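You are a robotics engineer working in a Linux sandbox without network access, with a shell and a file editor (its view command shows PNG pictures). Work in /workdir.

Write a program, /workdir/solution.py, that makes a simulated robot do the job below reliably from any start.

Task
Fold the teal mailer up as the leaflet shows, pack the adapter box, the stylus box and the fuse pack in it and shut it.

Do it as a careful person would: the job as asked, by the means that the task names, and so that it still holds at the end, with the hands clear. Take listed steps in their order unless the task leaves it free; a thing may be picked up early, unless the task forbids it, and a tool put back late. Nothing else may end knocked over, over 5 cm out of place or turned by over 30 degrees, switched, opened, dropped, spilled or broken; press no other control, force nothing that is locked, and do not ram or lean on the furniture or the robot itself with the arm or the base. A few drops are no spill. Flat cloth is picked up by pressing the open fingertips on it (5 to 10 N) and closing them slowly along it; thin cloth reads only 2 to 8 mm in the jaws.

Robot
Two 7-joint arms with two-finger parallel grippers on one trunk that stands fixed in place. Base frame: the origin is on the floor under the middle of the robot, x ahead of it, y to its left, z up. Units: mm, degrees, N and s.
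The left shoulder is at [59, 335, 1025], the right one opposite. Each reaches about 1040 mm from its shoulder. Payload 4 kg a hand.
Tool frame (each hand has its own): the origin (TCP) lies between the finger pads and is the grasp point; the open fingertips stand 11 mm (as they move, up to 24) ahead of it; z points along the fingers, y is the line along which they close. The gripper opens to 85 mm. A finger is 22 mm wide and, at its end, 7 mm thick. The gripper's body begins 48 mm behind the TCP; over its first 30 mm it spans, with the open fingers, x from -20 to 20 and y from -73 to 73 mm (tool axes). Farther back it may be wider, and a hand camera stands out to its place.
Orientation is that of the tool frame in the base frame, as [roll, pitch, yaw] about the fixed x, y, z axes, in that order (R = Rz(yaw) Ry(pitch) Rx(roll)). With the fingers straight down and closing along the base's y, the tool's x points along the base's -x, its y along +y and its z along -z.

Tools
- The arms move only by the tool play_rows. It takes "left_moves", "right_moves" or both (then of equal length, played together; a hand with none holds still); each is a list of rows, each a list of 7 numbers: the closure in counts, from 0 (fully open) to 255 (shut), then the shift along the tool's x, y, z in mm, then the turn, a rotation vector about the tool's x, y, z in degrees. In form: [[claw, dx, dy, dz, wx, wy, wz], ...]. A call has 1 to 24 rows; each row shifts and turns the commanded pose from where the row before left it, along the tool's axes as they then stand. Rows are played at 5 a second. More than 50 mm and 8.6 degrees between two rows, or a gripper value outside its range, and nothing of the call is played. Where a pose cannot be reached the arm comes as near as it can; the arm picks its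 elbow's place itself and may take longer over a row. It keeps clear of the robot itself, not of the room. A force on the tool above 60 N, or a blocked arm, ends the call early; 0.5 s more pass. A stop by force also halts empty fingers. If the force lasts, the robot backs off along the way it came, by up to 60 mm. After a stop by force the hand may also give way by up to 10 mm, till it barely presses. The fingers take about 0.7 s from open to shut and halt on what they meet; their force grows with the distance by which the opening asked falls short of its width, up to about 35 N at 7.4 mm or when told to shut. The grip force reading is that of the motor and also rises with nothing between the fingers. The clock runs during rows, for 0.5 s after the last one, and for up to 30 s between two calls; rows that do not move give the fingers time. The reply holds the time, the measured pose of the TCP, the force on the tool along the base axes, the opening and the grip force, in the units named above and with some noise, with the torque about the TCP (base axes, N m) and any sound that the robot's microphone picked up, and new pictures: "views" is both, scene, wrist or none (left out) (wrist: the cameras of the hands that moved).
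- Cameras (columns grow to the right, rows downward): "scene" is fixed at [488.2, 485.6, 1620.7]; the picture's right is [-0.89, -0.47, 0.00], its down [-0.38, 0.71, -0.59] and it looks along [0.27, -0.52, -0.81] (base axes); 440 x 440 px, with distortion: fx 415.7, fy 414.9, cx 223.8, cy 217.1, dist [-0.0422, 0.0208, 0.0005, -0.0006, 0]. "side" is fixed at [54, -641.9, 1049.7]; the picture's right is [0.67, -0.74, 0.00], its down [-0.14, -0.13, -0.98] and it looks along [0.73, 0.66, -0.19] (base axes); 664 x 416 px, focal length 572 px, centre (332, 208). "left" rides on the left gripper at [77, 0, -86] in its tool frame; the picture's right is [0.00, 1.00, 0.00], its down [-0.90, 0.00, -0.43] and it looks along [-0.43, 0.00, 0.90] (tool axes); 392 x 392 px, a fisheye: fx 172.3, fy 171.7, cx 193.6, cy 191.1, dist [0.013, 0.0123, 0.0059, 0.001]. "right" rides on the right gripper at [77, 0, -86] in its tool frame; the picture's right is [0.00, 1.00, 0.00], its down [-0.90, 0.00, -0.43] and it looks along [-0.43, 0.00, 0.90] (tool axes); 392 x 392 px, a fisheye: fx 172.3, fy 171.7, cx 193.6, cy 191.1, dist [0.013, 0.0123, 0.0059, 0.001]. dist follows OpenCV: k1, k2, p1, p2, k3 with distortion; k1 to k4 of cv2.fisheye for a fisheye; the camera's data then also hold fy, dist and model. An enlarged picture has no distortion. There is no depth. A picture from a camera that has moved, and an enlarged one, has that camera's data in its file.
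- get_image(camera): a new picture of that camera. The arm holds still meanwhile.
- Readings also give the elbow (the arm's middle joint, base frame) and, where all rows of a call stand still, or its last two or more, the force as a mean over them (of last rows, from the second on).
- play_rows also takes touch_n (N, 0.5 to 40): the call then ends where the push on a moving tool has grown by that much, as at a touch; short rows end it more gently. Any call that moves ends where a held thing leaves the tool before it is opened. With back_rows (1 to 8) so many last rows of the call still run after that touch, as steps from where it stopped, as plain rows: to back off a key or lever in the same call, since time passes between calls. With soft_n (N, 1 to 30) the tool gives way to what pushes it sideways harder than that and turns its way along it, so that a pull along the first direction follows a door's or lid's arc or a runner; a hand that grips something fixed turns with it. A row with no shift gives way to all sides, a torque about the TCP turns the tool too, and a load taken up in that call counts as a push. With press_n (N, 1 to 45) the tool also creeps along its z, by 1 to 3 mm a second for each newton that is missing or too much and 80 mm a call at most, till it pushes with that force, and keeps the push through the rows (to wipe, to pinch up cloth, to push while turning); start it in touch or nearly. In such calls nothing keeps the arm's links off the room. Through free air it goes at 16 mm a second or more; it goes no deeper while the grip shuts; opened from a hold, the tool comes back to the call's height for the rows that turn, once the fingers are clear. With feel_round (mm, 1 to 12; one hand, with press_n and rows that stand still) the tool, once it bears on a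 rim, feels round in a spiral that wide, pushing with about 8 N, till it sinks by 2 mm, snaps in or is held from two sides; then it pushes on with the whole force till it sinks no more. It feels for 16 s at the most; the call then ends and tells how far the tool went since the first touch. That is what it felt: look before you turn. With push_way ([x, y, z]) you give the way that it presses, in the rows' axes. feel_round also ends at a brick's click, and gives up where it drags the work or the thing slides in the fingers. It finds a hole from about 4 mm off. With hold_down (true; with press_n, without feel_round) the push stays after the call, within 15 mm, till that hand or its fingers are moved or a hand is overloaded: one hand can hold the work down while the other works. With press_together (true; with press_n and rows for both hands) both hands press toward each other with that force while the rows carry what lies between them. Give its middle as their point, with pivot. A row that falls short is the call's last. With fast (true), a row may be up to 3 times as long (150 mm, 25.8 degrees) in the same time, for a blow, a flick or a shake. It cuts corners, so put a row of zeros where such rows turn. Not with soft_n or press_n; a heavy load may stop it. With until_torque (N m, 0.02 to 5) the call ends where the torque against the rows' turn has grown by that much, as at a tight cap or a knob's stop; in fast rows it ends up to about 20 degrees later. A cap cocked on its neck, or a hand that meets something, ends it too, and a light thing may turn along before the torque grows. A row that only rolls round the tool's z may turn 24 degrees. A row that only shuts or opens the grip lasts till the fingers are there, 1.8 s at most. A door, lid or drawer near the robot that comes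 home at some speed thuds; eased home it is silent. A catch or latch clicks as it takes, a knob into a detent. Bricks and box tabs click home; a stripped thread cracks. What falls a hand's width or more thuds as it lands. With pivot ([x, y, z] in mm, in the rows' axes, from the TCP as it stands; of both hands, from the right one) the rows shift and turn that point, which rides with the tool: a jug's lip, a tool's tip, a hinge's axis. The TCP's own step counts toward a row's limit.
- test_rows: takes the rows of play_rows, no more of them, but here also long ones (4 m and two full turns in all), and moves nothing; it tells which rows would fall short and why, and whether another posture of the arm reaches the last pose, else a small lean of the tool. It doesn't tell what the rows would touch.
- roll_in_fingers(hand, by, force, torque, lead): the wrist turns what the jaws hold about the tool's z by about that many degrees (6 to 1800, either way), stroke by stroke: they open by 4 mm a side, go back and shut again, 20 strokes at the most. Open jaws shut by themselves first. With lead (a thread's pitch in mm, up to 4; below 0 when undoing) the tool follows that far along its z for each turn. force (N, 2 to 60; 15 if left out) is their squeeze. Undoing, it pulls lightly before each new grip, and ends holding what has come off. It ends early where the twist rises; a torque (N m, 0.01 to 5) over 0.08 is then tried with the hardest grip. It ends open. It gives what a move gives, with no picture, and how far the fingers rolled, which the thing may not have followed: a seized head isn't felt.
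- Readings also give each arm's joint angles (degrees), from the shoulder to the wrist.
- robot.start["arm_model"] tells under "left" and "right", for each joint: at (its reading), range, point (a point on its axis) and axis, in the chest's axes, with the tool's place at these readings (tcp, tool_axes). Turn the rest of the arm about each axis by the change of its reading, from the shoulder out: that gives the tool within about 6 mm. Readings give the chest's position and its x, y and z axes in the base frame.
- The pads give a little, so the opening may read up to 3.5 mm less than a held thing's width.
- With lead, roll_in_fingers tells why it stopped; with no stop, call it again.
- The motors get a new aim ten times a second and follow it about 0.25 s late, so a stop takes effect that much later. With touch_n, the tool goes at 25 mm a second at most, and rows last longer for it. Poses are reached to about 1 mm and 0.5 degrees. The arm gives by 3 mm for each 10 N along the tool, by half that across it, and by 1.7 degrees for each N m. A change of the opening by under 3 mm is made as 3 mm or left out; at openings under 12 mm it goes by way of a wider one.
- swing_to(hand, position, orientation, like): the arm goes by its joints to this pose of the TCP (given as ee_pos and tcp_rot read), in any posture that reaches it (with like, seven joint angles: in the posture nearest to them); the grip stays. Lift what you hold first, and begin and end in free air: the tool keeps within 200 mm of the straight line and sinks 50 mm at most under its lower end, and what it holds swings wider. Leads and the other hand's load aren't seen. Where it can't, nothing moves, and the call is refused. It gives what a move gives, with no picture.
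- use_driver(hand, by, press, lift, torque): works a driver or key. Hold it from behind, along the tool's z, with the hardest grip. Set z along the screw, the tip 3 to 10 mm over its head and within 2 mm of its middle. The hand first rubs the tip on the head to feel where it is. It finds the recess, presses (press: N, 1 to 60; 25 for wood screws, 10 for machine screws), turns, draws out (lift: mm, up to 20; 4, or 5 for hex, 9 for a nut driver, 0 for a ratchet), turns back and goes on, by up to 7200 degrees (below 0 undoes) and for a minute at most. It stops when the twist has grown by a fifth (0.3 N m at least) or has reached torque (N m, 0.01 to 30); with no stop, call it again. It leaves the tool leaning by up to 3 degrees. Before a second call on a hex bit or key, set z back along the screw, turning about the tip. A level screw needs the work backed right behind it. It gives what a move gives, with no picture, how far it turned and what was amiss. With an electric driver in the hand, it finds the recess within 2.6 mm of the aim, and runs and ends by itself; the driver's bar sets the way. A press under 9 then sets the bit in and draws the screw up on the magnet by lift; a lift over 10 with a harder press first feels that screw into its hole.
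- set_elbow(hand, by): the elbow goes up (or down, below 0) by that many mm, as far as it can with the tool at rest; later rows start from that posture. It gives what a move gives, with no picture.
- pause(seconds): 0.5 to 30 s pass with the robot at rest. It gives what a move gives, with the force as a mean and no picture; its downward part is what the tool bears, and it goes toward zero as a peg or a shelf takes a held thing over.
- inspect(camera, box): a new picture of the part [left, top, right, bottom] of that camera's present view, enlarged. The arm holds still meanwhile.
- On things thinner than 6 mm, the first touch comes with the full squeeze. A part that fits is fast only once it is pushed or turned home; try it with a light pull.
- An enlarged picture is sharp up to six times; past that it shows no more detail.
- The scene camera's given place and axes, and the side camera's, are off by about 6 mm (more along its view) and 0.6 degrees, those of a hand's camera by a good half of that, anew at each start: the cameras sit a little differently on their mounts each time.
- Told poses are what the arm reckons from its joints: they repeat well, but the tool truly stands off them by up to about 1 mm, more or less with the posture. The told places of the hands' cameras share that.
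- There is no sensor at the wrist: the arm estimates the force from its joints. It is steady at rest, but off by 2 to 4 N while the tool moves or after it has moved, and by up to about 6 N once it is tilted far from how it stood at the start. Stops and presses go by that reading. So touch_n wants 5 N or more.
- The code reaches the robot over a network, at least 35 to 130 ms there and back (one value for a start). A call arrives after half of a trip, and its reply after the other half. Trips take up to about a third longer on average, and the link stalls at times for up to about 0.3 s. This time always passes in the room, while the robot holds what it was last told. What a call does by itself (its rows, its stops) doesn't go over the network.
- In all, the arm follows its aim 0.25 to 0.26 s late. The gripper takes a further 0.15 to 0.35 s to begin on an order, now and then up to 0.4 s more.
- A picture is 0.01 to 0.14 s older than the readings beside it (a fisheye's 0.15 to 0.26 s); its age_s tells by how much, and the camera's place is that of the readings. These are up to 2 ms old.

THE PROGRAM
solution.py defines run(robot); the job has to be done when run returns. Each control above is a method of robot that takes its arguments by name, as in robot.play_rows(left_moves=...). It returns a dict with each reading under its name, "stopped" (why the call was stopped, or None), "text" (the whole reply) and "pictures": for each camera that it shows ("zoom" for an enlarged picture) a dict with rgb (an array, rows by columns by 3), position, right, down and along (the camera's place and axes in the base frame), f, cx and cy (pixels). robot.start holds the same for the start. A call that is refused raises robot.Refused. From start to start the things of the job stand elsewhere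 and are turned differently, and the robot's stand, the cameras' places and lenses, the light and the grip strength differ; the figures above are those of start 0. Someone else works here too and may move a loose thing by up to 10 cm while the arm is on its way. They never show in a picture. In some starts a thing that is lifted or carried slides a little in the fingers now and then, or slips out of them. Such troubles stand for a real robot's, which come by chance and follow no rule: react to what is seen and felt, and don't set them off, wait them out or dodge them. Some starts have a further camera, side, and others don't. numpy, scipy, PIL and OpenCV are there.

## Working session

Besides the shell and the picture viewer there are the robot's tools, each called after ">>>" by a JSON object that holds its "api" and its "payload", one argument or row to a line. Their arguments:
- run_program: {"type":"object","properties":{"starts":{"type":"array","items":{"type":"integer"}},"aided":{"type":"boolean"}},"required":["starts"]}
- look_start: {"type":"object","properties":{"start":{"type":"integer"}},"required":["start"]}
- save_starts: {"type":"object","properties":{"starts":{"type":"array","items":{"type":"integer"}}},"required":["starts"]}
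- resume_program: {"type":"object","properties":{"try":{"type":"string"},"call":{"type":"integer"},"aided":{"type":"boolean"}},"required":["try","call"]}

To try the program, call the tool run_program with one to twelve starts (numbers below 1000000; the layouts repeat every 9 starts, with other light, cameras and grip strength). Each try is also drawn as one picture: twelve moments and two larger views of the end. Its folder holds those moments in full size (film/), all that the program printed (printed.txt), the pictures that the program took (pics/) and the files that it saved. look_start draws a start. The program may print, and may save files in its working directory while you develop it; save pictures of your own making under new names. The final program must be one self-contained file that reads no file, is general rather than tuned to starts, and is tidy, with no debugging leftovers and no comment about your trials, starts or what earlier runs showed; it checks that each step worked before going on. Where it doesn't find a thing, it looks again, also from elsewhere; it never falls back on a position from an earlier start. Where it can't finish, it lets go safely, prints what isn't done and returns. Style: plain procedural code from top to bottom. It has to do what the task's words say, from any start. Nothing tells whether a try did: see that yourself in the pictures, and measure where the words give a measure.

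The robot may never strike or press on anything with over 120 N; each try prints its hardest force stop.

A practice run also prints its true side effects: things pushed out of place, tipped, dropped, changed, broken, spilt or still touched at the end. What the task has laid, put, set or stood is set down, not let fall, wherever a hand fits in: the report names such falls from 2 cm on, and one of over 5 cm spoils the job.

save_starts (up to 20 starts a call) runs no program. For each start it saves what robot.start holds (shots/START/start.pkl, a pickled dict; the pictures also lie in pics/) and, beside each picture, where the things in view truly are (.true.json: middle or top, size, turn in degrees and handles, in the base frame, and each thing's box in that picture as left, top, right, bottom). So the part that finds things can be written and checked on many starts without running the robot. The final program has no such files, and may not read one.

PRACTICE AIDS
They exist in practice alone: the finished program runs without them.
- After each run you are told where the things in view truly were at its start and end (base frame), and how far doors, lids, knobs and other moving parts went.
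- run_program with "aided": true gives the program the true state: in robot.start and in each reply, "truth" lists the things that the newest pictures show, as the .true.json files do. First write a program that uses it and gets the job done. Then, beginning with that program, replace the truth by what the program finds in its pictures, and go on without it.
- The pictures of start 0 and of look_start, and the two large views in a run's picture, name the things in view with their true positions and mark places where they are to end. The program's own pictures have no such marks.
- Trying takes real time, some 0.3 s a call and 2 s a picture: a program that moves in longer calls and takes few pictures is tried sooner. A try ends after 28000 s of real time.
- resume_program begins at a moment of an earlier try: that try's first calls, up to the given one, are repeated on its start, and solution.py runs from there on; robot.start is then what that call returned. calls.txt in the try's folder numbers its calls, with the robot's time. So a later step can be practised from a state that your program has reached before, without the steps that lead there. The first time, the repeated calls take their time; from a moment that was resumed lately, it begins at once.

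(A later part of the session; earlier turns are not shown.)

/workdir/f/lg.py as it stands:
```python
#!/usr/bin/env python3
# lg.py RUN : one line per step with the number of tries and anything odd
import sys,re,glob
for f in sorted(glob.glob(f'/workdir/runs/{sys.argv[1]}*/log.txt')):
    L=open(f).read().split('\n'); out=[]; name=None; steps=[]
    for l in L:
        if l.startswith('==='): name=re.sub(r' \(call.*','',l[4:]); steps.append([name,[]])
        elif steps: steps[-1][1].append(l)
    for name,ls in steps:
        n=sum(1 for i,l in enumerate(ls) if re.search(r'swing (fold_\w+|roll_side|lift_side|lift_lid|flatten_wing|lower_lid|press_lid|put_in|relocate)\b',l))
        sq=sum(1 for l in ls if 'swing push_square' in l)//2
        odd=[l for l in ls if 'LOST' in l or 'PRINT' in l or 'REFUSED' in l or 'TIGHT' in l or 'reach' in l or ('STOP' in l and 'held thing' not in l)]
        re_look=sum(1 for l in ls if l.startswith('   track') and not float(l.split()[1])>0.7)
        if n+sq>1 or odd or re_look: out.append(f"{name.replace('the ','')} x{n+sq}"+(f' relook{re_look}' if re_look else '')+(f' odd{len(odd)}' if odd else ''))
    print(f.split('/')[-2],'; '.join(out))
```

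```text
truly, at the end (base frame, mm): teal mailer middle [592.0, 79.0, 741.0], turned -89.0 degrees; adapter box middle [601.0, 134.0, 751.0], turned 0.0 degrees; teal mailer inside top [596.0, 80.0, 743.0], turned -89.0 degrees; stylus box middle [604.0, 27.0, 751.0], turned 4.0 degrees; fuse pack middle [602.0, 81.0, 751.0], turned -179.0 degrees; teal mailer left wall top middle [590.0, 170.0, 804.0], turned to 90.9 degrees (shut 90.0, open 0.0); teal mailer right wall top middle [594.0, -11.0, 804.0], turned to 93.0 degrees (shut 90.0, open 0.0); teal mailer left lid wing middle [592.0, 162.0, 779.0], turned to 89.0 degrees (shut 90.0, open 0.0); teal mailer left outer wall middle [590.0, 173.0, 773.0], turned to 89.6 degrees (shut 90.0, open 0.0); teal mailer right lid wing middle [595.0, -3.0, 779.0], turned to 89.0 degrees (shut 90.0, open 0.0); teal mailer left inner wall middle [590.0, 166.0, 774.0], turned to 88.4 degrees (shut 90.0, open 0.0); teal mailer right outer wall middle [594.0, -14.0, 773.0], turned to 89.6 degrees (shut 90.0, open 0.0); teal mailer left front ear middle [561.0, 169.0, 772.0], turned to 89.4 degrees (shut 90.0, open 0.0); teal mailer left back ear middle [619.0, 170.0, 771.0], turned to 89.5 degrees (shut 90.0, open 0.0); teal mailer right inner wall middle [594.0, -7.0, 773.0], turned to 86.3 degrees (shut 90.0, open 0.0); teal mailer right front ear middle [565.0, -11.0, 772.0], turned to 89.4 degrees (shut 90.0, open 0.0)
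truly, parts that move: teal mailer left inner wall turns from 90 (shut) to 0 (open) degrees: -0 at the start, -0 to 132.8 on the way, 88.4 at the end; teal mailer left wall top turns from 90 (shut) to 0 (open) degrees: -0 at the start, -0 to 94 on the way, 90.9 at the end; teal mailer left outer wall turns from 90 (shut) to 0 (open) degrees: -0 at the start, -0.2 to 90.5 on the way, 89.6 at the end; teal mailer left front ear turns from 90 (shut) to 0 (open) degrees: -0 at the start, -27 to 167.1 on the way, 89.4 at the end; teal mailer left back ear turns from 90 (shut) to 0 (open) degrees: 0 at the start, -30.2 to 157.9 on the way, 89.5 at the end; teal mailer right front ear turns from 90 (shut) to 0 (open) degrees: -0 at the start, -27 to 172 on the way, 89.4 at the end; teal mailer right inner wall turns from 90 (shut) to 0 (open) degrees: -0 at the start, -0 to 134 on the way, 86.3 at the end; teal mailer right wall top turns from 90 (shut) to 0 (open) degrees: -0 at the start, -0 to 94.2 on the way, 93 at the end
The mailer is folded, packed and shut.
calls 420 clock 1006.0 real 2019 last ['shut the lid']

start 38: the program ran to its end; ended at 1040 s after 421 calls; force stops 0; side effects: none; picture: runs/066_start38/film.png
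truly, at the start (base frame, mm): teal mailer middle [615.0, -17.0, 741.0], turned -82.0 degrees; adapter box middle [689.0, 248.0, 748.0], turned -95.0 degrees; teal mailer inside top [619.0, -16.0, 743.0], turned -82.0 degrees; stylus box middle [759.0, 260.0, 748.0], turned -81.0 degrees; fuse pack middle [781.0, -316.0, 748.0], turned -134.0 degrees; teal mailer left inner wall middle [589.0, 175.0, 741.0], turned to -0.0 degrees (shut 90.0, open 0.0); teal mailer left wall top middle [593.0, 142.0, 741.0], turned to -0.0 degrees (shut 90.0, open 0.0); teal mailer left front ear middle [519.0, 84.0, 741.0], turned to -0.0 degrees (shut 90.0, open 0.0); teal mailer left outer wall middle [598.0, 107.0, 741.0], turned to -0.0 degrees (shut 90.0, open 0.0); teal mailer left back ear middle [681.0, 106.0, 741.0], turned to 0.0 degrees (shut 90.0, open 0.0); teal mailer right front ear middle [550.0, -139.0, 741.0], turned to -0.0 degrees (shut 90.0, open 0.0); teal mailer front wall middle [533.0, -28.0, 741.0], turned to 0.0 degrees (shut 90.0, open 0.0); teal mailer right wall top middle [637.0, -175.0, 741.0], turned to -0.0 degrees (shut 90.0, open 0.0); teal mailer right outer wall middle [632.0, -141.0, 741.0], turned to -0.0 degrees (shut 90.0, open 0.0); teal mailer left lid wing middle [764.0, 110.0, 741.0], turned to 0.0 degrees (shut 90.0, open 0.0); teal mailer right inner wall middle [641.0, -209.0, 741.0], turned to -0.0 degrees (shut 90.0, open 0.0)
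truly, at the end (base frame, mm): teal mailer middle [595.0, -7.0, 741.0], turned -92.0 degrees; adapter box middle [603.0, 47.0, 751.0], turned -5.0 degrees; teal mailer inside top [599.0, -7.0, 743.0], turned -92.0 degrees; stylus box middle [596.0, -61.0, 751.0], turned -1.0 degrees; fuse pack middle [598.0, -8.0, 751.0], turned 178.0 degrees; teal mailer right wall top middle [591.0, -97.0, 804.0], turned to 91.8 degrees (shut 90.0, open 0.0); teal mailer left wall top middle [599.0, 83.0, 804.0], turned to 93.0 degrees (shut 90.0, open 0.0); teal mailer right lid wing middle [593.0, -90.0, 779.0], turned to 89.0 degrees (shut 90.0, open 0.0); teal mailer right outer wall middle [591.0, -101.0, 773.0], turned to 89.6 degrees (shut 90.0, open 0.0); teal mailer left lid wing middle [600.0, 75.0, 779.0], turned to 89.2 degrees (shut 90.0, open 0.0); teal mailer left outer wall middle [599.0, 86.0, 773.0], turned to 89.6 degrees (shut 90.0, open 0.0); teal mailer right inner wall middle [591.0, -94.0, 774.0], turned to 87.6 degrees (shut 90.0, open 0.0); teal mailer right front ear middle [562.0, -96.0, 772.0], turned to 89.4 degrees (shut 90.0, open 0.0); teal mailer left front ear middle [569.0, 84.0, 772.0], turned to 89.4 degrees (shut 90.0, open 0.0); teal mailer left inner wall middle [599.0, 79.0, 773.0], turned to 86.4 degrees (shut 90.0, open 0.0); teal mailer right back ear middle [619.0, -98.0, 771.0], turned to 89.5 degrees (shut 90.0, open 0.0)
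truly, parts that move: teal mailer left inner wall turns from 90 (shut) to 0 (open) degrees: -0 at the start, -0 to 134.7 on the way, 86.4 at the end; teal mailer left wall top turns from 90 (shut) to 0 (open) degrees: -0 at the start, -0 to 94.7 on the way, 93 at the end; teal mailer left front ear turns from 90 (shut) to 0 (open) degrees: -0 at the start, -26.8 to 165 on the way, 89.4 at the end; teal mailer left outer wall turns from 90 (shut) to 0 (open) degrees: -0 at the start, -0 to 90.5 on the way, 89.6 at the end; teal mailer left back ear turns from 90 (shut) to 0 (open) degrees: 0 at the start, -33.8 to 152.3 on the way, 89.5 at the end; teal mailer right front ear turns from 90 (shut) to 0 (open) degrees: -0 at the start, -26.8 to 171.9 on the way, 89.4 at the end; teal mailer front wall turns from 90 (shut) to 0 (open) degrees: 0 at the start, 0 to 147.9 on the way, 89.3 at the end; teal mailer right wall top turns from 90 (shut) to 0 (open) degrees: -0 at the start, -0 to 94.4 on the way, 91.8 at the end
The mailer is folded, packed and shut.
calls 421 clock 1037.5 real 2098 last ['shut the lid']

start 39: the program ran to its end; ended at 1040 s after 432 calls; force stops 0; side effects: none; picture: runs/066_start39/film.png
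truly, at the start (base frame, mm): teal mailer middle [598.0, -29.0, 741.0], turned -90.0 degrees; adapter box middle [707.0, 247.0, 748.0], turned -89.0 degrees; teal mailer inside top [602.0, -29.0, 743.0], turned -90.0 degrees; stylus box middle [813.0, 240.0, 748.0], turned -95.0 degrees; fuse pack middle [863.0, -249.0, 748.0], turned -78.0 degrees; teal mailer right front ear middle [517.0, -142.0, 741.0], turned to -0.0 degrees (shut 90.0, open 0.0); teal mailer front wall middle [515.0, -29.0, 741.0], turned to 0.0 degrees (shut 90.0, open 0.0); teal mailer right outer wall middle [599.0, -154.0, 741.0], turned to -0.0 degrees (shut 90.0, open 0.0); teal mailer right wall top middle [599.0, -189.0, 741.0], turned to -0.0 degrees (shut 90.0, open 0.0); teal mailer left front ear middle [516.0, 83.0, 741.0], turned to -0.0 degrees (shut 90.0, open 0.0); teal mailer right inner wall middle [599.0, -223.0, 741.0], turned to -0.0 degrees (shut 90.0, open 0.0); teal mailer left inner wall middle [597.0, 165.0, 741.0], turned to -0.0 degrees (shut 90.0, open 0.0); teal mailer left wall top middle [597.0, 131.0, 741.0], turned to -0.0 degrees (shut 90.0, open 0.0); teal mailer left outer wall middle [598.0, 96.0, 741.0], turned to -0.0 degrees (shut 90.0, open 0.0); teal mailer right back ear middle [680.0, -141.0, 741.0], turned to 0.0 degrees (shut 90.0, open 0.0); teal mailer back wall middle [681.0, -28.0, 741.0], turned to -0.0 degrees (shut 90.0, open 0.0)
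truly, at the end (base frame, mm): teal mailer middle [600.0, -27.0, 741.0], turned -92.0 degrees; adapter box middle [607.0, 28.0, 751.0], turned -3.0 degrees; teal mailer inside top [604.0, -27.0, 743.0], turned -92.0 degrees; stylus box middle [603.0, -81.0, 751.0], turned 1.0 degrees; fuse pack middle [602.0, -26.0, 751.0], turned 179.0 degrees; teal mailer right wall top middle [597.0, -117.0, 804.0], turned to 90.8 degrees (shut 90.0, open 0.0); teal mailer left wall top middle [602.0, 63.0, 804.0], turned to 91.5 degrees (shut 90.0, open 0.0); teal mailer right lid wing middle [599.0, -109.0, 780.0], turned to 89.0 degrees (shut 90.0, open 0.0); teal mailer right outer wall middle [597.0, -120.0, 773.0], turned to 89.6 degrees (shut 90.0, open 0.0); teal mailer left lid wing middle [603.0, 55.0, 780.0], turned to 89.0 degrees (shut 90.0, open 0.0); teal mailer right inner wall middle [597.0, -113.0, 774.0], turned to 88.5 degrees (shut 90.0, open 0.0); teal mailer left outer wall middle [602.0, 67.0, 773.0], turned to 89.6 degrees (shut 90.0, open 0.0); teal mailer right front ear middle [568.0, -116.0, 772.0], turned to 89.4 degrees (shut 90.0, open 0.0); teal mailer right back ear middle [625.0, -118.0, 771.0], turned to 89.5 degrees (shut 90.0, open 0.0); teal mailer left inner wall middle [602.0, 59.0, 774.0], turned to 87.9 degrees (shut 90.0, open 0.0); teal mailer left front ear middle [573.0, 64.0, 772.0], turned to 89.4 degrees (shut 90.0, open 0.0)
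truly, parts that move: teal mailer right front ear turns from 90 (shut) to 0 (open) degrees: -0 at the start, -27 to 164.6 on the way, 89.4 at the end; teal mailer front wall turns from 90 (shut) to 0 (open) degrees: 0 at the start, 0 to 147.9 on the way, 89.3 at the end; teal mailer right outer wall turns from 90 (shut) to 0 (open) degrees: -0 at the start, -0.2 to 90.5 on the way, 89.6 at the end; teal mailer right wall top turns from 90 (shut) to 0 (open) degrees: -0 at the start, -0 to 93.8 on the way, 90.8 at the end; teal mailer left front ear turns from 90 (shut) to 0 (open) degrees: -0 at the start, -27 to 165.8 on the way, 89.4 at the end; teal mailer right inner wall turns from 90 (shut) to 0 (open) degrees: -0 at the start, -0 to 135.1 on the way, 88.5 at the end; teal mailer left inner wall turns from 90 (shut) to 0 (open) degrees: -0 at the start, -0 to 132.4 on the way, 87.9 at the end; teal mailer left wall top turns from 90 (shut) to 0 (open) degrees: -0 at the start, -0 to 92.5 on the way, 91.5 at the end
The mailer is folded, packed and shut.
calls 432 clock 1039.6 real 2111 last ['shut the lid']

start 40: the program ran to its end; ended at 1119 s after 450 calls; force stops 0; side effects: none; picture: runs/066_start40/film.png
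truly, at the start (base frame, mm): teal mailer middle [612.0, 43.0, 741.0], turned -80.0 degrees; adapter box middle [686.0, 265.0, 748.0], turned -105.0 degrees; teal mailer inside top [616.0, 43.0, 743.0], turned -80.0 degrees; stylus box middle [774.0, 273.0, 748.0], turned -94.0 degrees; fuse pack middle [736.0, -339.0, 748.0], turned -124.0 degrees; teal mailer right front ear middle [551.0, -82.0, 741.0], turned to -0.0 degrees (shut 90.0, open 0.0); teal mailer left inner wall middle [579.0, 234.0, 741.0], turned to -0.0 degrees (shut 90.0, open 0.0); teal mailer left wall top middle [585.0, 200.0, 741.0], turned to -0.0 degrees (shut 90.0, open 0.0); teal mailer right wall top middle [639.0, -115.0, 741.0], turned to -0.0 degrees (shut 90.0, open 0.0); teal mailer left front ear middle [512.0, 140.0, 741.0], turned to -0.0 degrees (shut 90.0, open 0.0); teal mailer right outer wall middle [633.0, -81.0, 741.0], turned to -0.0 degrees (shut 90.0, open 0.0); teal mailer right inner wall middle [645.0, -148.0, 741.0], turned to -0.0 degrees (shut 90.0, open 0.0); teal mailer left outer wall middle [591.0, 166.0, 741.0], turned to -0.0 degrees (shut 90.0, open 0.0); teal mailer front wall middle [530.0, 29.0, 741.0], turned to 0.0 degrees (shut 90.0, open 0.0); teal mailer right back ear middle [711.0, -54.0, 741.0], turned to 0.0 degrees (shut 90.0, open 0.0); teal mailer left back ear middle [673.0, 167.0, 741.0], turned to 0.0 degrees (shut 90.0, open 0.0)
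truly, at the end (base frame, mm): teal mailer middle [605.0, 51.0, 741.0], turned -90.0 degrees; adapter box middle [608.0, 108.0, 751.0], turned 2.0 degrees; teal mailer inside top [609.0, 51.0, 743.0], turned -90.0 degrees; stylus box middle [608.0, -1.0, 751.0], turned 1.0 degrees; fuse pack middle [607.0, 53.0, 751.0], turned -179.0 degrees; teal mailer left wall top middle [604.0, 141.0, 804.0], turned to 91.0 degrees (shut 90.0, open 0.0); teal mailer right wall top middle [605.0, -39.0, 804.0], turned to 91.9 degrees (shut 90.0, open 0.0); teal mailer left lid wing middle [606.0, 133.0, 780.0], turned to 89.7 degrees (shut 90.0, open 0.0); teal mailer left outer wall middle [604.0, 144.0, 773.0], turned to 89.6 degrees (shut 90.0, open 0.0); teal mailer right lid wing middle [607.0, -32.0, 780.0], turned to 89.1 degrees (shut 90.0, open 0.0); teal mailer left inner wall middle [604.0, 137.0, 774.0], turned to 88.4 degrees (shut 90.0, open 0.0); teal mailer right outer wall middle [605.0, -43.0, 773.0], turned to 89.6 degrees (shut 90.0, open 0.0); teal mailer left front ear middle [575.0, 141.0, 772.0], turned to 89.4 degrees (shut 90.0, open 0.0); teal mailer right inner wall middle [605.0, -36.0, 774.0], turned to 87.4 degrees (shut 90.0, open 0.0); teal mailer left back ear middle [632.0, 141.0, 771.0], turned to 89.5 degrees (shut 90.0, open 0.0); teal mailer right front ear middle [576.0, -40.0, 772.0], turned to 89.4 degrees (shut 90.0, open 0.0)
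truly, parts that move: teal mailer right front ear turns from 90 (shut) to 0 (open) degrees: -0 at the start, -27.8 to 166.4 on the way, 89.4 at the end; teal mailer left inner wall turns from 90 (shut) to 0 (open) degrees: -0 at the start, -0 to 130.4 on the way, 88.4 at the end; teal mailer left wall top turns from 90 (shut) to 0 (open) degrees: -0 at the start, -0 to 93 on the way, 91 at the end; teal mailer right wall top turns from 90 (shut) to 0 (open) degrees: -0 at the start, -0 to 94 on the way, 91.9 at the end; teal mailer left front ear turns from 90 (shut) to 0 (open) degrees: -0 at the start, -27.8 to 164.4 on the way, 89.4 at the end; teal mailer right outer wall turns from 90 (shut) to 0 (open) degrees: -0 at the start, -0.2 to 90.5 on the way, 89.6 at the end; teal mailer right inner wall turns from 90 (shut) to 0 (open) degrees: -0 at the start, -0 to 135.7 on the way, 87.4 at the end; teal mailer left outer wall turns from 90 (shut) to 0 (open) degrees: -0 at the start, -0.2 to 90.4 on the way, 89.6 at the end
Stopped while trying to lift the right side panel: stopped (left hand): the held thing left the tool; the commanded pose is now the measured one
The mailer is folded, packed and shut.
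calls 450 clock 1115.8 real 2190 last ['shut the lid']

start 41: the program ran to its end; ended at 1049 s after 439 calls; force stops 0; side effects: none; picture: runs/066_start41/film.png
truly, at the start (base frame, mm): teal mailer middle [609.0, -61.0, 741.0], turned -79.0 degrees; adapter box middle [716.0, 197.0, 748.0], turned -96.0 degrees; teal mailer inside top [613.0, -60.0, 743.0], turned -79.0 degrees; stylus box middle [803.0, 189.0, 748.0], turned -121.0 degrees; fuse pack middle [849.0, -390.0, 748.0], turned -77.0 degrees; teal mailer left inner wall middle [572.0, 129.0, 741.0], turned to -0.0 degrees (shut 90.0, open 0.0); teal mailer right front ear middle [551.0, -187.0, 741.0], turned to -0.0 degrees (shut 90.0, open 0.0); teal mailer left wall top middle [578.0, 96.0, 741.0], turned to -0.0 degrees (shut 90.0, open 0.0); teal mailer left outer wall middle [585.0, 62.0, 741.0], turned to -0.0 degrees (shut 90.0, open 0.0); teal mailer left front ear middle [508.0, 34.0, 741.0], turned to -0.0 degrees (shut 90.0, open 0.0); teal mailer right inner wall middle [647.0, -251.0, 741.0], turned to -0.0 degrees (shut 90.0, open 0.0); teal mailer right wall top middle [640.0, -218.0, 741.0], turned to -0.0 degrees (shut 90.0, open 0.0); teal mailer right outer wall middle [633.0, -183.0, 741.0], turned to -0.0 degrees (shut 90.0, open 0.0); teal mailer front wall middle [528.0, -77.0, 741.0], turned to 0.0 degrees (shut 90.0, open 0.0); teal mailer left back ear middle [668.0, 65.0, 741.0], turned to 0.0 degrees (shut 90.0, open 0.0); teal mailer right back ear middle [711.0, -155.0, 741.0], turned to 0.0 degrees (shut 90.0, open 0.0)
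truly, at the end (base frame, mm): teal mailer middle [599.0, -53.0, 741.0], turned -92.0 degrees; adapter box middle [608.0, -1.0, 751.0], turned -2.0 degrees; teal mailer inside top [603.0, -53.0, 743.0], turned -92.0 degrees; stylus box middle [607.0, -108.0, 751.0], turned 0.0 degrees; fuse pack middle [606.0, -55.0, 751.0], turned 178.0 degrees; teal mailer right wall top middle [597.0, -143.0, 805.0], turned to 88.5 degrees (shut 90.0, open 0.0); teal mailer left wall top middle [602.0, 37.0, 805.0], turned to 86.9 degrees (shut 90.0, open 0.0); teal mailer right lid wing middle [599.0, -136.0, 779.0], turned to 89.0 degrees (shut 90.0, open 0.0); teal mailer right outer wall middle [597.0, -147.0, 773.0], turned to 89.6 degrees (shut 90.0, open 0.0); teal mailer left lid wing middle [603.0, 29.0, 779.0], turned to 89.3 degrees (shut 90.0, open 0.0); teal mailer left outer wall middle [602.0, 40.0, 773.0], turned to 89.6 degrees (shut 90.0, open 0.0); teal mailer right inner wall middle [597.0, -140.0, 774.0], turned to 90.8 degrees (shut 90.0, open 0.0); teal mailer left inner wall middle [602.0, 33.0, 774.0], turned to 92.4 degrees (shut 90.0, open 0.0); teal mailer right front ear middle [568.0, -143.0, 772.0], turned to 89.4 degrees (shut 90.0, open 0.0); teal mailer left front ear middle [573.0, 38.0, 772.0], turned to 89.4 degrees (shut 90.0, open 0.0); teal mailer right back ear middle [625.0, -144.0, 771.0], turned to 89.5 degrees (shut 90.0, open 0.0)
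truly, parts that move: teal mailer left inner wall turns from 90 (shut) to 0 (open) degrees: -0 at the start, -0 to 132.4 on the way, 92.4 at the end; teal mailer right front ear turns from 90 (shut) to 0 (open) degrees: -0 at the start, -26.4 to 165.4 on the way, 89.4 at the end; teal mailer left wall top turns from 90 (shut) to 0 (open) degrees: -0 at the start, -0 to 88.3 on the way, 86.9 at the end; teal mailer left outer wall turns from 90 (shut) to 0 (open) degrees: -0 at the start, -0.2 to 90.5 on the way, 89.6 at the end; teal mailer left front ear turns from 90 (shut) to 0 (open) degrees: -0 at the start, -26.4 to 166.2 on the way, 89.4 at the end; teal mailer right inner wall turns from 90 (shut) to 0 (open) degrees: -0 at the start, -0 to 134 on the way, 90.8 at the end; teal mailer right wall top turns from 90 (shut) to 0 (open) degrees: -0 at the start, -0 to 90.4 on the way, 88.5 at the end; teal mailer right outer wall turns from 90 (shut) to 0 (open) degrees: -0 at the start, -0.2 to 90.5 on the way, 89.6 at the end
The mailer is folded, packed and shut.
calls 439 clock 1046.6 real 2067 last ['shut the lid']

start 42: the program ran to its end; ended at 1132 s after 460 calls; force stops 0; side effects: none; picture: runs/066_start42/film.png
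truly, at the start (base frame, mm): teal mailer middle [624.0, -121.0, 741.0], turned -67.0 degrees; adapter box middle [566.0, 211.0, 748.0], turned -101.0 degrees; teal mailer inside top [627.0, -119.0, 743.0], turned -67.0 degrees; stylus box middle [668.0, 165.0, 748.0], turned -78.0 degrees; fuse pack middle [823.0, -343.0, 748.0], turned -138.0 degrees; teal mailer left inner wall middle [550.0, 58.0, 741.0], turned to -0.0 degrees (shut 90.0, open 0.0); teal mailer left wall top middle [563.0, 27.0, 741.0], turned to -0.0 degrees (shut 90.0, open 0.0); teal mailer left outer wall middle [576.0, -5.0, 741.0], turned to -0.0 degrees (shut 90.0, open 0.0); teal mailer right front ear middle [591.0, -256.0, 741.0], turned to -0.0 degrees (shut 90.0, open 0.0); teal mailer front wall middle [547.0, -152.0, 741.0], turned to 0.0 degrees (shut 90.0, open 0.0); teal mailer left back ear middle [656.0, 15.0, 741.0], turned to 0.0 degrees (shut 90.0, open 0.0); teal mailer left front ear middle [505.0, -48.0, 741.0], turned to -0.0 degrees (shut 90.0, open 0.0); teal mailer right outer wall middle [672.0, -236.0, 741.0], turned to -0.0 degrees (shut 90.0, open 0.0); teal mailer left lid wing middle [735.0, 39.0, 741.0], turned to 0.0 degrees (shut 90.0, open 0.0); teal mailer right wall top middle [685.0, -268.0, 741.0], turned to -0.0 degrees (shut 90.0, open 0.0); teal mailer right inner wall middle [698.0, -300.0, 741.0], turned to -0.0 degrees (shut 90.0, open 0.0)
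truly, at the end (base frame, mm): teal mailer middle [595.0, -102.0, 741.0], turned -92.0 degrees; adapter box middle [604.0, -45.0, 751.0], turned -2.0 degrees; teal mailer inside top [599.0, -102.0, 743.0], turned -92.0 degrees; stylus box middle [599.0, -156.0, 751.0], turned -1.0 degrees; fuse pack middle [600.0, -103.0, 751.0], turned 178.0 degrees; teal mailer right wall top middle [592.0, -192.0, 804.0], turned to 90.8 degrees (shut 90.0, open 0.0); teal mailer left wall top middle [599.0, -12.0, 804.0], turned to 92.3 degrees (shut 90.0, open 0.0); teal mailer right lid wing middle [594.0, -185.0, 780.0], turned to 89.0 degrees (shut 90.0, open 0.0); teal mailer right outer wall middle [592.0, -196.0, 773.0], turned to 89.6 degrees (shut 90.0, open 0.0); teal mailer right inner wall middle [592.0, -189.0, 774.0], turned to 88.5 degrees (shut 90.0, open 0.0); teal mailer left lid wing middle [600.0, -20.0, 780.0], turned to 89.0 degrees (shut 90.0, open 0.0); teal mailer right front ear middle [563.0, -191.0, 772.0], turned to 89.4 degrees (shut 90.0, open 0.0); teal mailer right back ear middle [620.0, -193.0, 771.0], turned to 89.5 degrees (shut 90.0, open 0.0); teal mailer left outer wall middle [599.0, -9.0, 773.0], turned to 89.6 degrees (shut 90.0, open 0.0); teal mailer left inner wall middle [598.0, -16.0, 774.0], turned to 87.1 degrees (shut 90.0, open 0.0); teal mailer left front ear middle [569.0, -11.0, 772.0], turned to 89.4 degrees (shut 90.0, open 0.0)
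truly, parts that move: teal mailer left inner wall turns from 90 (shut) to 0 (open) degrees: -0 at the start, -0 to 133.9 on the way, 87.1 at the end; teal mailer left wall top turns from 90 (shut) to 0 (open) degrees: -0 at the start, -0 to 94.1 on the way, 92.3 at the end; teal mailer left outer wall turns from 90 (shut) to 0 (open) degrees: -0 at the start, -0.2 to 90.5 on the way, 89.6 at the end; teal mailer right front ear turns from 90 (shut) to 0 (open) degrees: -0 at the start, -27.4 to 165.3 on the way, 89.4 at the end; teal mailer front wall turns from 90 (shut) to 0 (open) degrees: 0 at the start, 0 to 148 on the way, 89.2 at the end; teal mailer left back ear turns from 90 (shut) to 0 (open) degrees: 0 at the start, -27.8 to 157.8 on the way, 89.5 at the end; teal mailer left front ear turns from 90 (shut) to 0 (open) degrees: -0 at the start, -27.4 to 163.8 on the way, 89.4 at the end; teal mailer right outer wall turns from 90 (shut) to 0 (open) degrees: -0 at the start, -0.2 to 90.4 on the way, 89.6 at the end
The mailer is folded, packed and shut.
calls 460 clock 1128.0 real 2219 last ['shut the lid']

start 43: the program ran to its end; ended at 1080 s after 439 calls; force stops 0; side effects: none; picture: runs/066_start43/film.png
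truly, at the start (base frame, mm): teal mailer middle [630.0, -44.0, 741.0], turned -88.0 degrees; adapter box middle [669.0, 254.0, 748.0], turned -105.0 degrees; teal mailer inside top [634.0, -43.0, 743.0], turned -88.0 degrees; stylus box middle [751.0, 260.0, 748.0], turned -95.0 degrees; fuse pack middle [748.0, -342.0, 748.0], turned -63.0 degrees; teal mailer left inner wall middle [623.0, 150.0, 741.0], turned to -0.0 degrees (shut 90.0, open 0.0); teal mailer left front ear middle [544.0, 66.0, 741.0], turned to -0.0 degrees (shut 90.0, open 0.0); teal mailer left wall top middle [624.0, 116.0, 741.0], turned to -0.0 degrees (shut 90.0, open 0.0); teal mailer left outer wall middle [625.0, 81.0, 741.0], turned to -0.0 degrees (shut 90.0, open 0.0); teal mailer right front ear middle [552.0, -159.0, 741.0], turned to -0.0 degrees (shut 90.0, open 0.0); teal mailer front wall middle [547.0, -47.0, 741.0], turned to 0.0 degrees (shut 90.0, open 0.0); teal mailer left back ear middle [707.0, 72.0, 741.0], turned to 0.0 degrees (shut 90.0, open 0.0); teal mailer right outer wall middle [634.0, -169.0, 741.0], turned to -0.0 degrees (shut 90.0, open 0.0); teal mailer right wall top middle [636.0, -203.0, 741.0], turned to -0.0 degrees (shut 90.0, open 0.0); teal mailer right inner wall middle [637.0, -237.0, 741.0], turned to -0.0 degrees (shut 90.0, open 0.0); teal mailer right back ear middle [715.0, -153.0, 741.0], turned to 0.0 degrees (shut 90.0, open 0.0)
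truly, at the end (base frame, mm): teal mailer middle [593.0, -41.0, 741.0], turned -92.0 degrees; adapter box middle [602.0, 12.0, 751.0], turned -4.0 degrees; teal mailer inside top [597.0, -42.0, 743.0], turned -92.0 degrees; stylus box middle [596.0, -96.0, 751.0], turned -1.0 degrees; fuse pack middle [601.0, -43.0, 751.0], turned 177.0 degrees; teal mailer right wall top middle [590.0, -132.0, 805.0], turned to 88.6 degrees (shut 90.0, open 0.0); teal mailer left wall top middle [597.0, 49.0, 804.0], turned to 92.5 degrees (shut 90.0, open 0.0); teal mailer right lid wing middle [592.0, -124.0, 780.0], turned to 89.0 degrees (shut 90.0, open 0.0); teal mailer left lid wing middle [598.0, 41.0, 780.0], turned to 89.0 degrees (shut 90.0, open 0.0); teal mailer right outer wall middle [590.0, -135.0, 773.0], turned to 89.6 degrees (shut 90.0, open 0.0); teal mailer left outer wall middle [597.0, 52.0, 773.0], turned to 89.6 degrees (shut 90.0, open 0.0); teal mailer right inner wall middle [590.0, -128.0, 774.0], turned to 90.7 degrees (shut 90.0, open 0.0); teal mailer left front ear middle [567.0, 50.0, 772.0], turned to 89.4 degrees (shut 90.0, open 0.0); teal mailer left inner wall middle [596.0, 45.0, 774.0], turned to 86.8 degrees (shut 90.0, open 0.0); teal mailer right front ear middle [561.0, -131.0, 772.0], turned to 89.4 degrees (shut 90.0, open 0.0); teal mailer right back ear middle [619.0, -132.0, 771.0], turned to 89.5 degrees (shut 90.0, open 0.0)
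truly, parts that move: teal mailer left inner wall turns from 90 (shut) to 0 (open) degrees: -0 at the start, -0 to 134.8 on the way, 86.8 at the end; teal mailer left front ear turns from 90 (shut) to 0 (open) degrees: -0 at the start, -25.9 to 167.2 on the way, 89.4 at the end; teal mailer left wall top turns from 90 (shut) to 0 (open) degrees: -0 at the start, -0 to 94.1 on the way, 92.5 at the end; teal mailer left outer wall turns from 90 (shut) to 0 (open) degrees: -0 at the start, -0.1 to 90.5 on the way, 89.6 at the end; teal mailer right front ear turns from 90 (shut) to 0 (open) degrees: -0 at the start, -25.9 to 164.3 on the way, 89.4 at the end; teal mailer front wall turns from 90 (shut) to 0 (open) degrees: 0 at the start, 0 to 147.6 on the way, 89.3 at the end; teal mailer left back ear turns from 90 (shut) to 0 (open) degrees: 0 at the start, -32.7 to 156.5 on the way, 89.5 at the end; teal mailer right outer wall turns from 90 (shut) to 0 (open) degrees: -0 at the start, -0.2 to 90.4 on the way, 89.6 at the end
The mailer is folded, packed and shut.
calls 439 clock 1077.3 real 2057 last ['shut the lid']
```

```bash
cd /workdir; python3 f/lg.py 066; for f in runs/066_start*/log.txt; do tail -1 $f | cut -c1-250; done; grep -h "shut the lid" -A100 runs/066_start*/log.txt | grep -o "lid=[0-9]*" | tail -3
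```

```text
066_start32 lay blank at edge of table x0 relook1; pack fuse pack x0 odd2; shut lid x0 relook2 odd1
066_start33 lay blank at edge of table x0 relook1; move adapter box out of way x0 odd1; shut lid x0 relook2 odd1
066_start34 lay blank at edge of table x0 relook1; shut lid x0 relook2 odd1
066_start35 lay blank at edge of table x0 relook1; shut lid x0 relook2 odd1
066_start36 pack adapter box x0 odd1; shut lid x0 relook2 odd1
066_start37 lay blank at edge of table x0 relook1; shut lid x0 relook2 odd1
066_start38 lay blank at edge of table x0 relook1; shut lid x0 relook2 odd1
066_start39 lay blank at edge of table x0 relook1; shut lid x0 odd1
066_start40 lay blank at edge of table x0 relook1; lift right side panel x0 odd1; pack stylus box x0 odd1; shut lid x0 relook2 odd1
066_start41 lay blank at edge of table x0 relook1; pack fuse pack x0 odd1; shut lid x0 relook2 odd1
066_start42 lay blank at edge of table x0 relook1; fold tuck flap x0 odd1; shut lid x0 relook2 odd1
066_start43 lay blank at edge of table x0 relook1; shut lid x0 relook2 odd1
   end at [596.6 -52.1 739.4] -1.2 err [0.6 0.9] -0.2 tilt 0 | riw=89(86) rfe=89 rwt=90(93) row=90 liw=88 lwt=91 low=90 lfe=89 rbe=90 fw=89 lbe=90 llw=89 rlw=89 bw=91 lid=91 tf=89
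   end at [ 600.7 -105.3  739.6] -0.3 err [ 0.7 -0.3] 0.7 tilt 0 | rfe=89 fw=89 row=90 rwt=90(93) riw=89(86) rbe=90 lfe=89 liw=88 bw=91 lwt=92 low=90 lbe=90 llw=90 rlw=89 lid=91 tf=88
   end at [589.5 -43.7 739.4] -2.5 err [-0.5  0.3] -0.5 tilt 0 | rfe=89 rwt=90(93) riw=89(86) row=90 liw=89(86) fw=89 lfe=89 lwt=91(93) rbe=90 low=90 bw=91 rlw=89 lbe=90 llw=89 lid=90 tf=89
   end at [598.7 -28.5 739.5] -1.8 err [ 1.7 -1.5] 0.2 tilt 0 | riw=88 rwt=91 rfe=89 row=90 liw=96(86) lwt=83(93) lfe=89 low=90 rbe=90 fw=89 lbe=90 rlw=89 llw=90 bw=91 lid=91 tf=88
   end at [622.4  50.6 739.6] 2.6 err [0.4 1.6] -0.4 tilt 0 | riw=91(86) rwt=88(93) rfe=89 row=90 rbe=90 lfe=89 liw=89(86) lwt=90(93) fw=89 low=90 rlw=89 lbe=90 llw=89 bw=91 lid=91 tf=89
   end at [593.   78.  739.2] 1.0 err [ 1. -1.] 0.0 tilt 0 | liw=88(86) lwt=91(93) low=90 lfe=89 lbe=90 rfe=89 riw=86 rwt=93 row=90 llw=89 fw=89 rbe=90 rlw=89(87) bw=91 lid=91 tf=88
   end at [595.7  -7.  739.5] -2.7 err [ 0.7 -0. ] -0.7 tilt 0 | liw=86 lwt=93 lfe=89 low=90 lbe=90 rfe=89 fw=89 rwt=92 row=90 llw=89 riw=88 rbe=90 rlw=89 bw=91 lid=91 tf=88
   end at [599.1 -26.7 739.5] -1.7 err [-0.9  0.3] 0.3 tilt 0 | rfe=89 fw=89 row=90 rwt=91(93) lfe=89 riw=88(86) liw=88 lwt=92 low=90 rbe=90 bw=91 rlw=89 lbe=90 llw=89 lid=91 tf=89
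   end at [605.5  51.7 739.3] 0.2 err [0.5 0.7] 0.2 tilt 0 | rfe=89 liw=88(86) lwt=91 rwt=92 lfe=89 row=90 riw=87 low=90 fw=89 rbe=90 lbe=90 llw=90 rlw=89 bw=91 lid=91 tf=89
   end at [600.3 -54.7 739.3] -1.5 err [ 1.3 -1.7] 0.5 tilt 0 | liw=92(86) rfe=89 lwt=87(93) low=90 lfe=89 riw=91(86) rwt=88(93) row=90 fw=89 lbe=90 rbe=90 bw=91 llw=89 rlw=89 lid=91 tf=88
   end at [ 597.6 -101.8  739.3] -1.9 err [2.6 0.2] 0.1 tilt 0 | liw=87 lwt=92 low=90 rfe=89 fw=89 lbe=90 lfe=89 row=90 llw=89 rwt=91(93) riw=88(86) rbe=90 bw=91 rlw=89 lid=91 tf=89
   end at [593.2 -41.5 739.6] -2.1 err [ 0.2 -0.5] -0.1 tilt 0 | liw=87 lfe=89 lwt=92 low=90 rfe=89 fw=89 lbe=90 row=90 rwt=89(93) riw=91(86) rbe=90 rlw=89 llw=89 bw=91 lid=91 tf=89
lid=91
lid=91
lid=91
```

View /workdir/runs/066_start33/film.png

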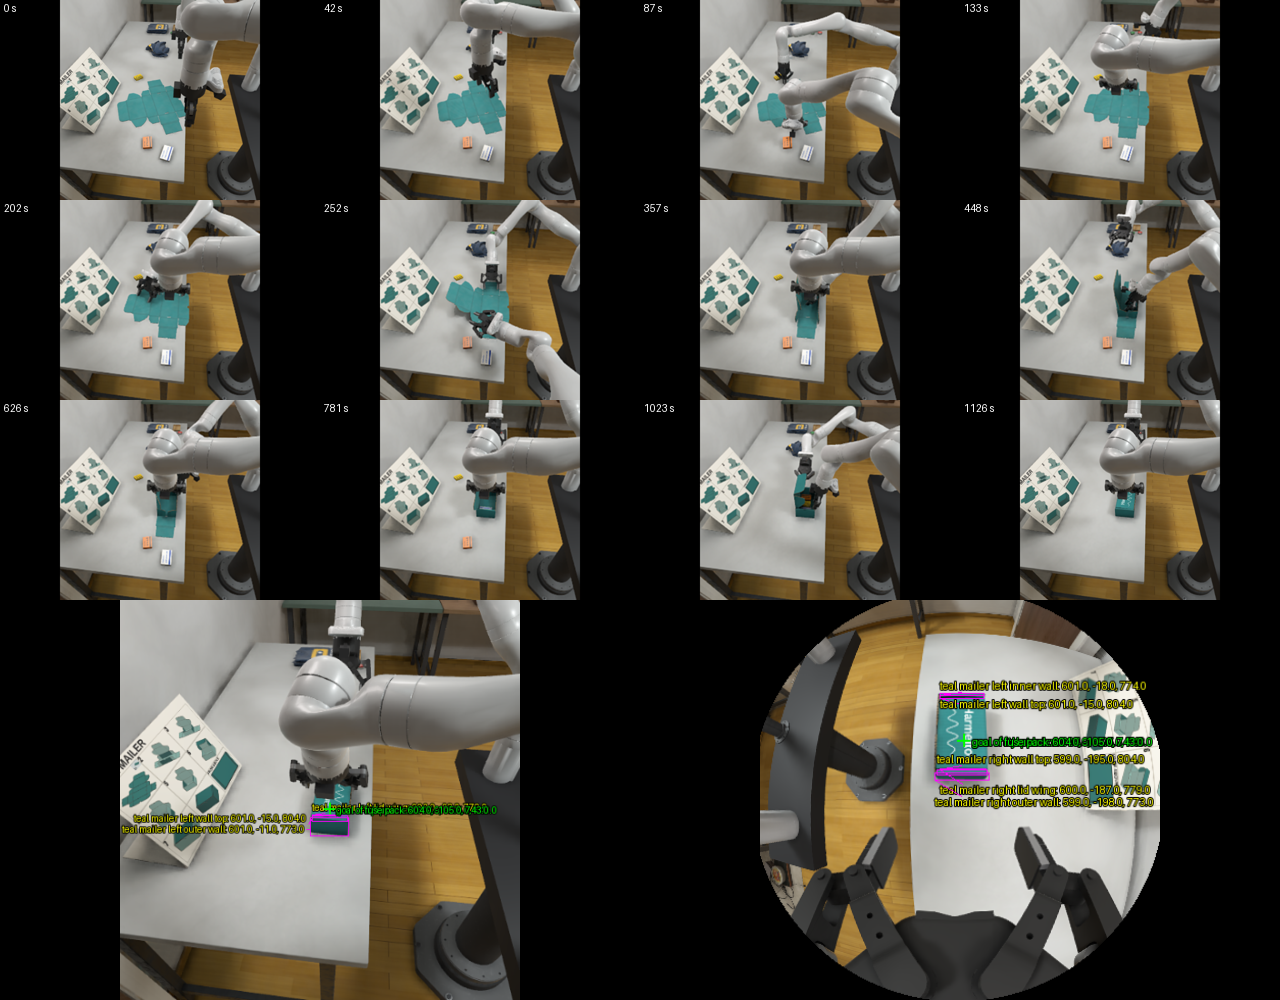

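```bash
cd /workdir; for k in 33 36 40 41 42; do echo "--- $k"; grep -n "LOST\|PRINT Stop\|REFUSED\|TIGHT\|reach\|STOP" runs/066_start$k/log.txt | grep -v "STOP row [0-9]* (\(left\|right\) hand): the held thing" | cut -c1-220; done; echo; grep -n "PRINT Stopped" -B8 -A14 runs/066_start40/log.txt | cut -c1-200; grep -n "PRINT Stopped" -B6 -A22 runs/066_start32/log.txt | cut -c1-200
```

```text
--- 33
82:#64 177s play_ set_down:1450 l -6,337,26 F 0,-1,-1 w46 STOP row 3 (left hand): the force on the tool changed by as much as w | 
--- 36
340:#258 692s play_ set_down:1450 l 1,24,31 F 0,1,1 w46 STOP row 9 (left hand): the force on the tool changed by as much as w | 
--- 40
294:#220 579s swing swing_directly:270 r -28,-195,284 F 0,1,0 w85 STOP ft hand): the held thing left the tool; the commanded pose is no | 
295:PRINT Stopped while trying to lift the right side panel: stopped (left hand): the held thing left the tool; the commanded pose is now the measured one
397:#302 764s play_ set_down:1450 l -7,215,23 F 1,0,3 w59 STOP row 3 (left hand): the force on the tool changed by as much as w | 
--- 41
427:#326 793s play_ set_down:1450 r -10,-215,26 F 2,0,2 w56 STOP row 3 (right hand): the force on the tool changed by as much as  | 
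--- 42
499:#388 REFUSED swing_to ['swing_directly:270', 'watch:332'] it found no way there; nothing moved

287-#216 567s play_ rise:309 r 10,-223,285 F 0,1,-1 w0 | 
288-#217 570s swing swing_directly:270 r -13,-189,290 F -1,0,1 w0 | 
289-#218 571s play_ watch:334 r -13,-190,290 F -1,2,-1 w85 | 
290-#219 571s inspe see_mailer:887 | 
291-   track 0.99 pic 48 cpu 0.9
292-   look at [589.8  55.6 739.3] 1.1 err [-0.2  0.6] 0.1 tilt 0 | rfe=88(90) liw=87 lwt=92 lfe=90 low=90 fw=91 rbe=91 lbe=89 rlw=-4 bw=88
293-=== lift the right side panel (call 219)
294-#220 579s swing swing_directly:270 r -28,-195,284 F 0,1,0 w85 STOP ft hand): the held thing left the tool; the commanded pose is no | 
295:PRINT Stopped while trying to lift the right side panel: stopped (left hand): the held thing left the tool; the commanded pose is now the measured one
296-#221 585s swing swing_directly:270 r -13,-190,290 F -2,-1,1 w85 | 
297-#222 586s play_ release:996 l -57,56,125 F 0,-1,-1 w40 STOP row 2 (left hand): the held thing left the tool; the commanded p | 
298-#223 587s play_ release:996 l -57,56,137 F 1,-1,-1 w40 | 
299-#224 588s play_ rise:309 l -57,56,285 F -2,-1,0 w40 | 
300-#225 592s swing swing_directly:270 l -7,191,289 F 0,-1,-1 w40 | 
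301-#226 593s play_ watch:334 l -7,191,289 F 0,0,-1 w85 | 
302-#227 593s inspe see_mailer:887 | 
303-#228 593s inspe see_mailer:887 | 
304-   track 0.99 pic 50 cpu 1.4
305-   look at [589.7  54.1 739.3] 1.4 err [-0.3  1.1] -0.6 tilt 0 | rfe=88(90) liw=87 lwt=92 lfe=90 low=90 fw=91 rbe=91 lbe=89 rlw=-4 bw=89
306-#229 598s swing swing_directly:270 l -68,55,285 F -1,-1,0 w85 | 
307-#230 600s play_ hold:980 l -69,55,185 F 0,0,1 w40 | 
308-#231 600s inspe see_mailer:887 | 
309-   track 0.99 pic 51 cpu 0.5
421-   item fuse pack pic 67 at 261,-335,0 -76 score 1.82 col 0.98 err [ 0.4  2.6 -0.6] 0.1 tilt 0
422-#321 790s play_ pick_up:1433 r 256,-336,47 F 0,0,0 w74 | 
423-#322 792s play_ pick_up:1434 r 255,-336,25 F 0,0,1 w74 | 
424-#323 793s play_ pick_up:1439 r 255,-336,25 F 0,0,3 w56 | 
425-#324 794s play_ pick_up:1444 r 256,-336,49 F 0,2,0 w56 | 
426-#325 797s play_ relocate:1489 r -11,-215,36 F 0,1,1 w48 STOP row 9 (right hand): the held thing left the tool; the commanded  | 
427:PRINT Stopped while trying to pack the fuse pack: stopped in row 9 (right hand): the held thing left the tool; the commanded pose is now the measured one
428-#326 799s play_ set_down:1450 r -11,-214,24 F 0,1,1 w48 STOP row 5 (right hand): the force on the tool changed by as much as  | 
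429-#327 800s play_ set_down:1452 r -11,-215,24 F 1,1,1 w60 | 
430-#328 802s play_ back_off:346 r -32,-215,101 F 0,1,0 w74 | 
431-#329 805s play_ rise:309 r -32,-215,284 F 0,0,0 w74 | 
432-#330 811s swing swing_directly:270 r -8,-191,289 F 1,-1,2 w74 | 
433-#331 812s play_ watch:334 r -8,-191,289 F 1,-1,2 w85 | 
434-#332 812s inspe see_mailer:887 | 
435-#333 812s inspe see_mailer:887 | 
436-   track 0.98 pic 69 cpu 0.3
437-   look at [592.  -50.1 739.4] -0.6 err [2.  0.9] 0.4 tilt 0 | riw=88 rfe=89 rwt=91 row=90 liw=88 lwt=92 low=90 lfe=89 rbe=89 fw=90 lbe=89 llw=-4 bw=89
438-#334 812s inspe see_item:924 | 
439-   item fuse pack pic 70 at 242,-304,0 -29 score 0.74 col 0.00 err [173.2 -57.4  -0.6] 59.9 tilt 0
440-#335 812s inspe see_item:924 | 
441-   item fuse pack pic 71 at 261,-317,0 20 score 0.07 col 0.00 err [191.6 -71.   -0.6] -71.4 tilt 0
442-#336 812s get_i find_items:944 | 
443-#337 812s get_i find_items:944 | 
444-#338 812s inspe see_item:924 | 
445-   item fuse pack pic 74 at 69,-246,0 -88 score 1.80 col 0.70 err [ 0.2  2.2 -0.6] 0.6 tilt 0
446-#339 826s swing swing_directly:270 r 69,-249,284 F 2,-1,1 w85 | 
447-#340 827s play_ pick_up:1425 r 69,-249,113 F 1,1,3 w85 | 
448-#341 827s inspe see_item:924 | 
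449-   item fuse pack pic 75 at 70,-245,0 -88 score 1.98 col 0.99 err [ 1.8  3.2 -0.6] 0.6 tilt 0
```

```bash
cd /workdir; for k in 32 35 39; do echo "--- $k"; grep -n "=== lay the blank" -A22 runs/066_start$k/log.txt | head -26 | cut -c1-170; done; grep -h "   track" runs/066_start*/log.txt | awk '{print int($2*20)/20}' | sort | uniq -c
```

```text
--- 32
34:=== lay the blank at the edge of the table (call 25)
35-#26 67s swing swing_directly:270 l 67,186,285 F 0,0,0 w85 | 
36-#27 78s swing swing_directly:270 r 26,-185,285 F 0,-1,1 w85 | 
37-#28 80s play_ push_square:1099 l 67,186,52 F -1,-2,0 w0 r 65,-193,52 F 2,0,2 w0 | 
38-#29 80s inspe see_mailer:887 | 
39-#30 80s inspe see_mailer:887 | 
40-   track 0.96 pic 18 cpu 0.6
41-   look at [610.1 -59.8 741. ] 11.5 err [1.1 1.2] 0.5 tilt 0 | 
42-#31 82s play_ push_square:1100 l 67,185,34 F 1,-1,2 w0 r 64,-193,33 F 2,-1,1 w0 | 
43-#32 84s play_ feel_table:1112 l 67,186,25 F 0,-1,2 w0 r 64,-193,25 F 1,0,2 w0 | 
44-#33 85s play_ feel_table:1112 l 68,185,25 F 0,-1,5 w0 r 64,-193,24 F 2,0,4 w0 | 
45-#34 86s play_ feel_table:1112 l 67,185,25 F 0,0,8 w0 r 64,-193,24 F 0,0,7 w0 | 
46-   table 741.0 -> 739.4
47-#35 87s play_ push_square:1104 l 67,185,26 F 1,0,2 w0 r 64,-193,26 F 2,0,2 w0 | 
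48-#36 90s play_ push_square:1105 l 57,187,26 F 2,0,0 w0 r -14,-179,26 F 2,0,2 w0 | 
49-#37 92s play_ push_square:1106 l 62,187,87 F 1,-1,-1 w0 r -10,-179,86 F 0,0,0 w0 | 
50-#38 93s play_ rise:309 l 61,187,285 F 0,-1,-1 w0 | 
51-#39 104s swing swing_directly:270 l 28,189,290 F 1,1,1 w0 | 
52-#40 106s play_ watch:334 l 28,188,290 F 0,1,0 w85 | 
53-#41 108s play_ rise:309 r -10,-179,285 F 1,1,2 w0 | 
54-#42 118s swing swing_directly:270 r -48,-185,289 F 2,0,1 w0 | 
55-#43 120s play_ watch:334 r -48,-185,289 F 2,0,1 w85 | 
56-#44 120s inspe see_mailer:887 | 
--- 35
32:=== lay the blank at the edge of the table (call 24)
33-#25 65s swing swing_directly:270 l 16,166,285 F -2,1,1 w85 | 
34-#26 76s swing swing_directly:270 r 66,-186,285 F 2,1,0 w85 | 
35-#27 78s play_ push_square:1099 l 65,174,52 F -2,0,1 w0 r 67,-186,52 F 1,1,1 w0 | 
36-#28 78s inspe see_mailer:887 | 
37-#29 78s inspe see_mailer:887 | 
38-   track 0.95 pic 17 cpu 0.5
39-   look at [611.9 -17.1 739. ] -8.9 err [ 0.9 -0.1] 0.1 tilt 0 | 
40-#30 80s play_ push_square:1100 l 65,173,33 F 0,1,1 w0 r 67,-186,34 F 0,1,1 w0 | 
41-#31 82s play_ feel_table:1112 l 66,173,27 F -1,0,4 w0 r 67,-186,26 F 1,0,5 w0 | 
42-#32 83s play_ feel_table:1112 l 66,173,27 F -2,0,6 w0 r 67,-186,26 F 0,0,8 w0 | 
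43-   table 739.0 -> 739.5
44-#33 84s play_ push_square:1104 l 66,173,26 F 0,0,2 w0 r 67,-186,27 F 1,1,2 w0 | 
45-#34 87s play_ push_square:1105 l -7,162,26 F 0,1,3 w0 r 49,-190,27 F 2,0,0 w0 | 
46-#35 88s play_ push_square:1106 l -4,163,86 F -1,1,2 w0 r 52,-188,87 F 1,0,-2 w0 | 
47-#36 91s play_ rise:309 l -3,162,285 F -1,1,2 w0 | 
48-#37 103s swing swing_directly:270 l -40,187,290 F 0,0,1 w0 | 
49-#38 104s play_ watch:334 l -40,187,290 F 0,0,2 w85 | 
50-#39 106s play_ rise:309 r 52,-189,285 F 1,1,-1 w0 | 
51-#40 117s swing swing_directly:270 r 20,-190,290 F 1,1,1 w0 | 
52-#41 118s play_ watch:334 r 20,-190,289 F 1,1,1 w85 | 
53-#42 118s inspe see_mailer:887 | 
54-#43 118s inspe see_mailer:887 | 
--- 39
28:=== lay the blank at the edge of the table (call 21)
29-#22 61s swing swing_directly:270 l 64,186,285 F 1,0,1 w85 | 
30-#23 71s swing swing_directly:270 r 64,-186,284 F 0,0,-1 w85 | 
31-#24 73s play_ push_square:1099 l 64,186,52 F 3,1,2 w0 r 65,-186,52 F 0,-1,0 w0 | 
32-#25 73s inspe see_mailer:887 | 
33-#26 73s inspe see_mailer:887 | 
34-   track 0.92 pic 16 cpu 0.4
35-   look at [598.4 -29.6 736.8] -0.7 err [ 0.4 -0.6] -0.7 tilt 0 | 
36-#27 75s play_ push_square:1100 l 60,188,34 F 2,-1,1 w0 r 66,-185,34 F 0,-1,0 w0 | 
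37-#28 76s play_ feel_table:1112 l 60,187,28 F 0,2,6 w0 r 66,-184,29 F -2,0,6 w0 | 
38-#29 78s play_ feel_table:1112 l 60,187,28 F -1,3,9 w0 r 66,-184,29 F -3,-1,10 w0 | 
39-   table 736.8 -> 739.5
40-#30 79s play_ push_square:1104 l 60,188,27 F 1,2,1 w0 r 66,-184,26 F 0,0,1 w0 | 
41-#31 81s play_ push_square:1105 l 29,187,27 F 2,1,1 w0 r 33,-185,26 F 1,0,0 w0 | 
42-#32 82s play_ push_square:1106 l 33,187,86 F 1,1,2 w0 r 37,-184,86 F 1,1,-1 w0 | 
43-#33 84s play_ rise:309 l 32,188,285 F 0,0,-1 w0 | 
44-#34 94s swing swing_directly:270 l -12,190,289 F 2,0,0 w0 | 
45-#35 96s play_ watch:334 l -12,190,289 F 2,1,0 w85 | 
46-#36 98s play_ rise:309 r 37,-185,286 F 1,0,-1 w0 | 
47-#37 108s swing swing_directly:270 r -8,-191,290 F 0,-1,-1 w0 | 
48-#38 110s play_ watch:334 r -8,-191,290 F 0,-1,-1 w85 | 
49-#39 110s inspe see_mailer:887 | 
50-#40 110s inspe see_mailer:887 | 
      6 0.05
      3 0.1
      2 0.2
      5 0.6
     17 0.65
      1 0.7
      1 0.75
     23 0.8
     70 0.85
     60 0.9
    321 0.95
     28 1
```

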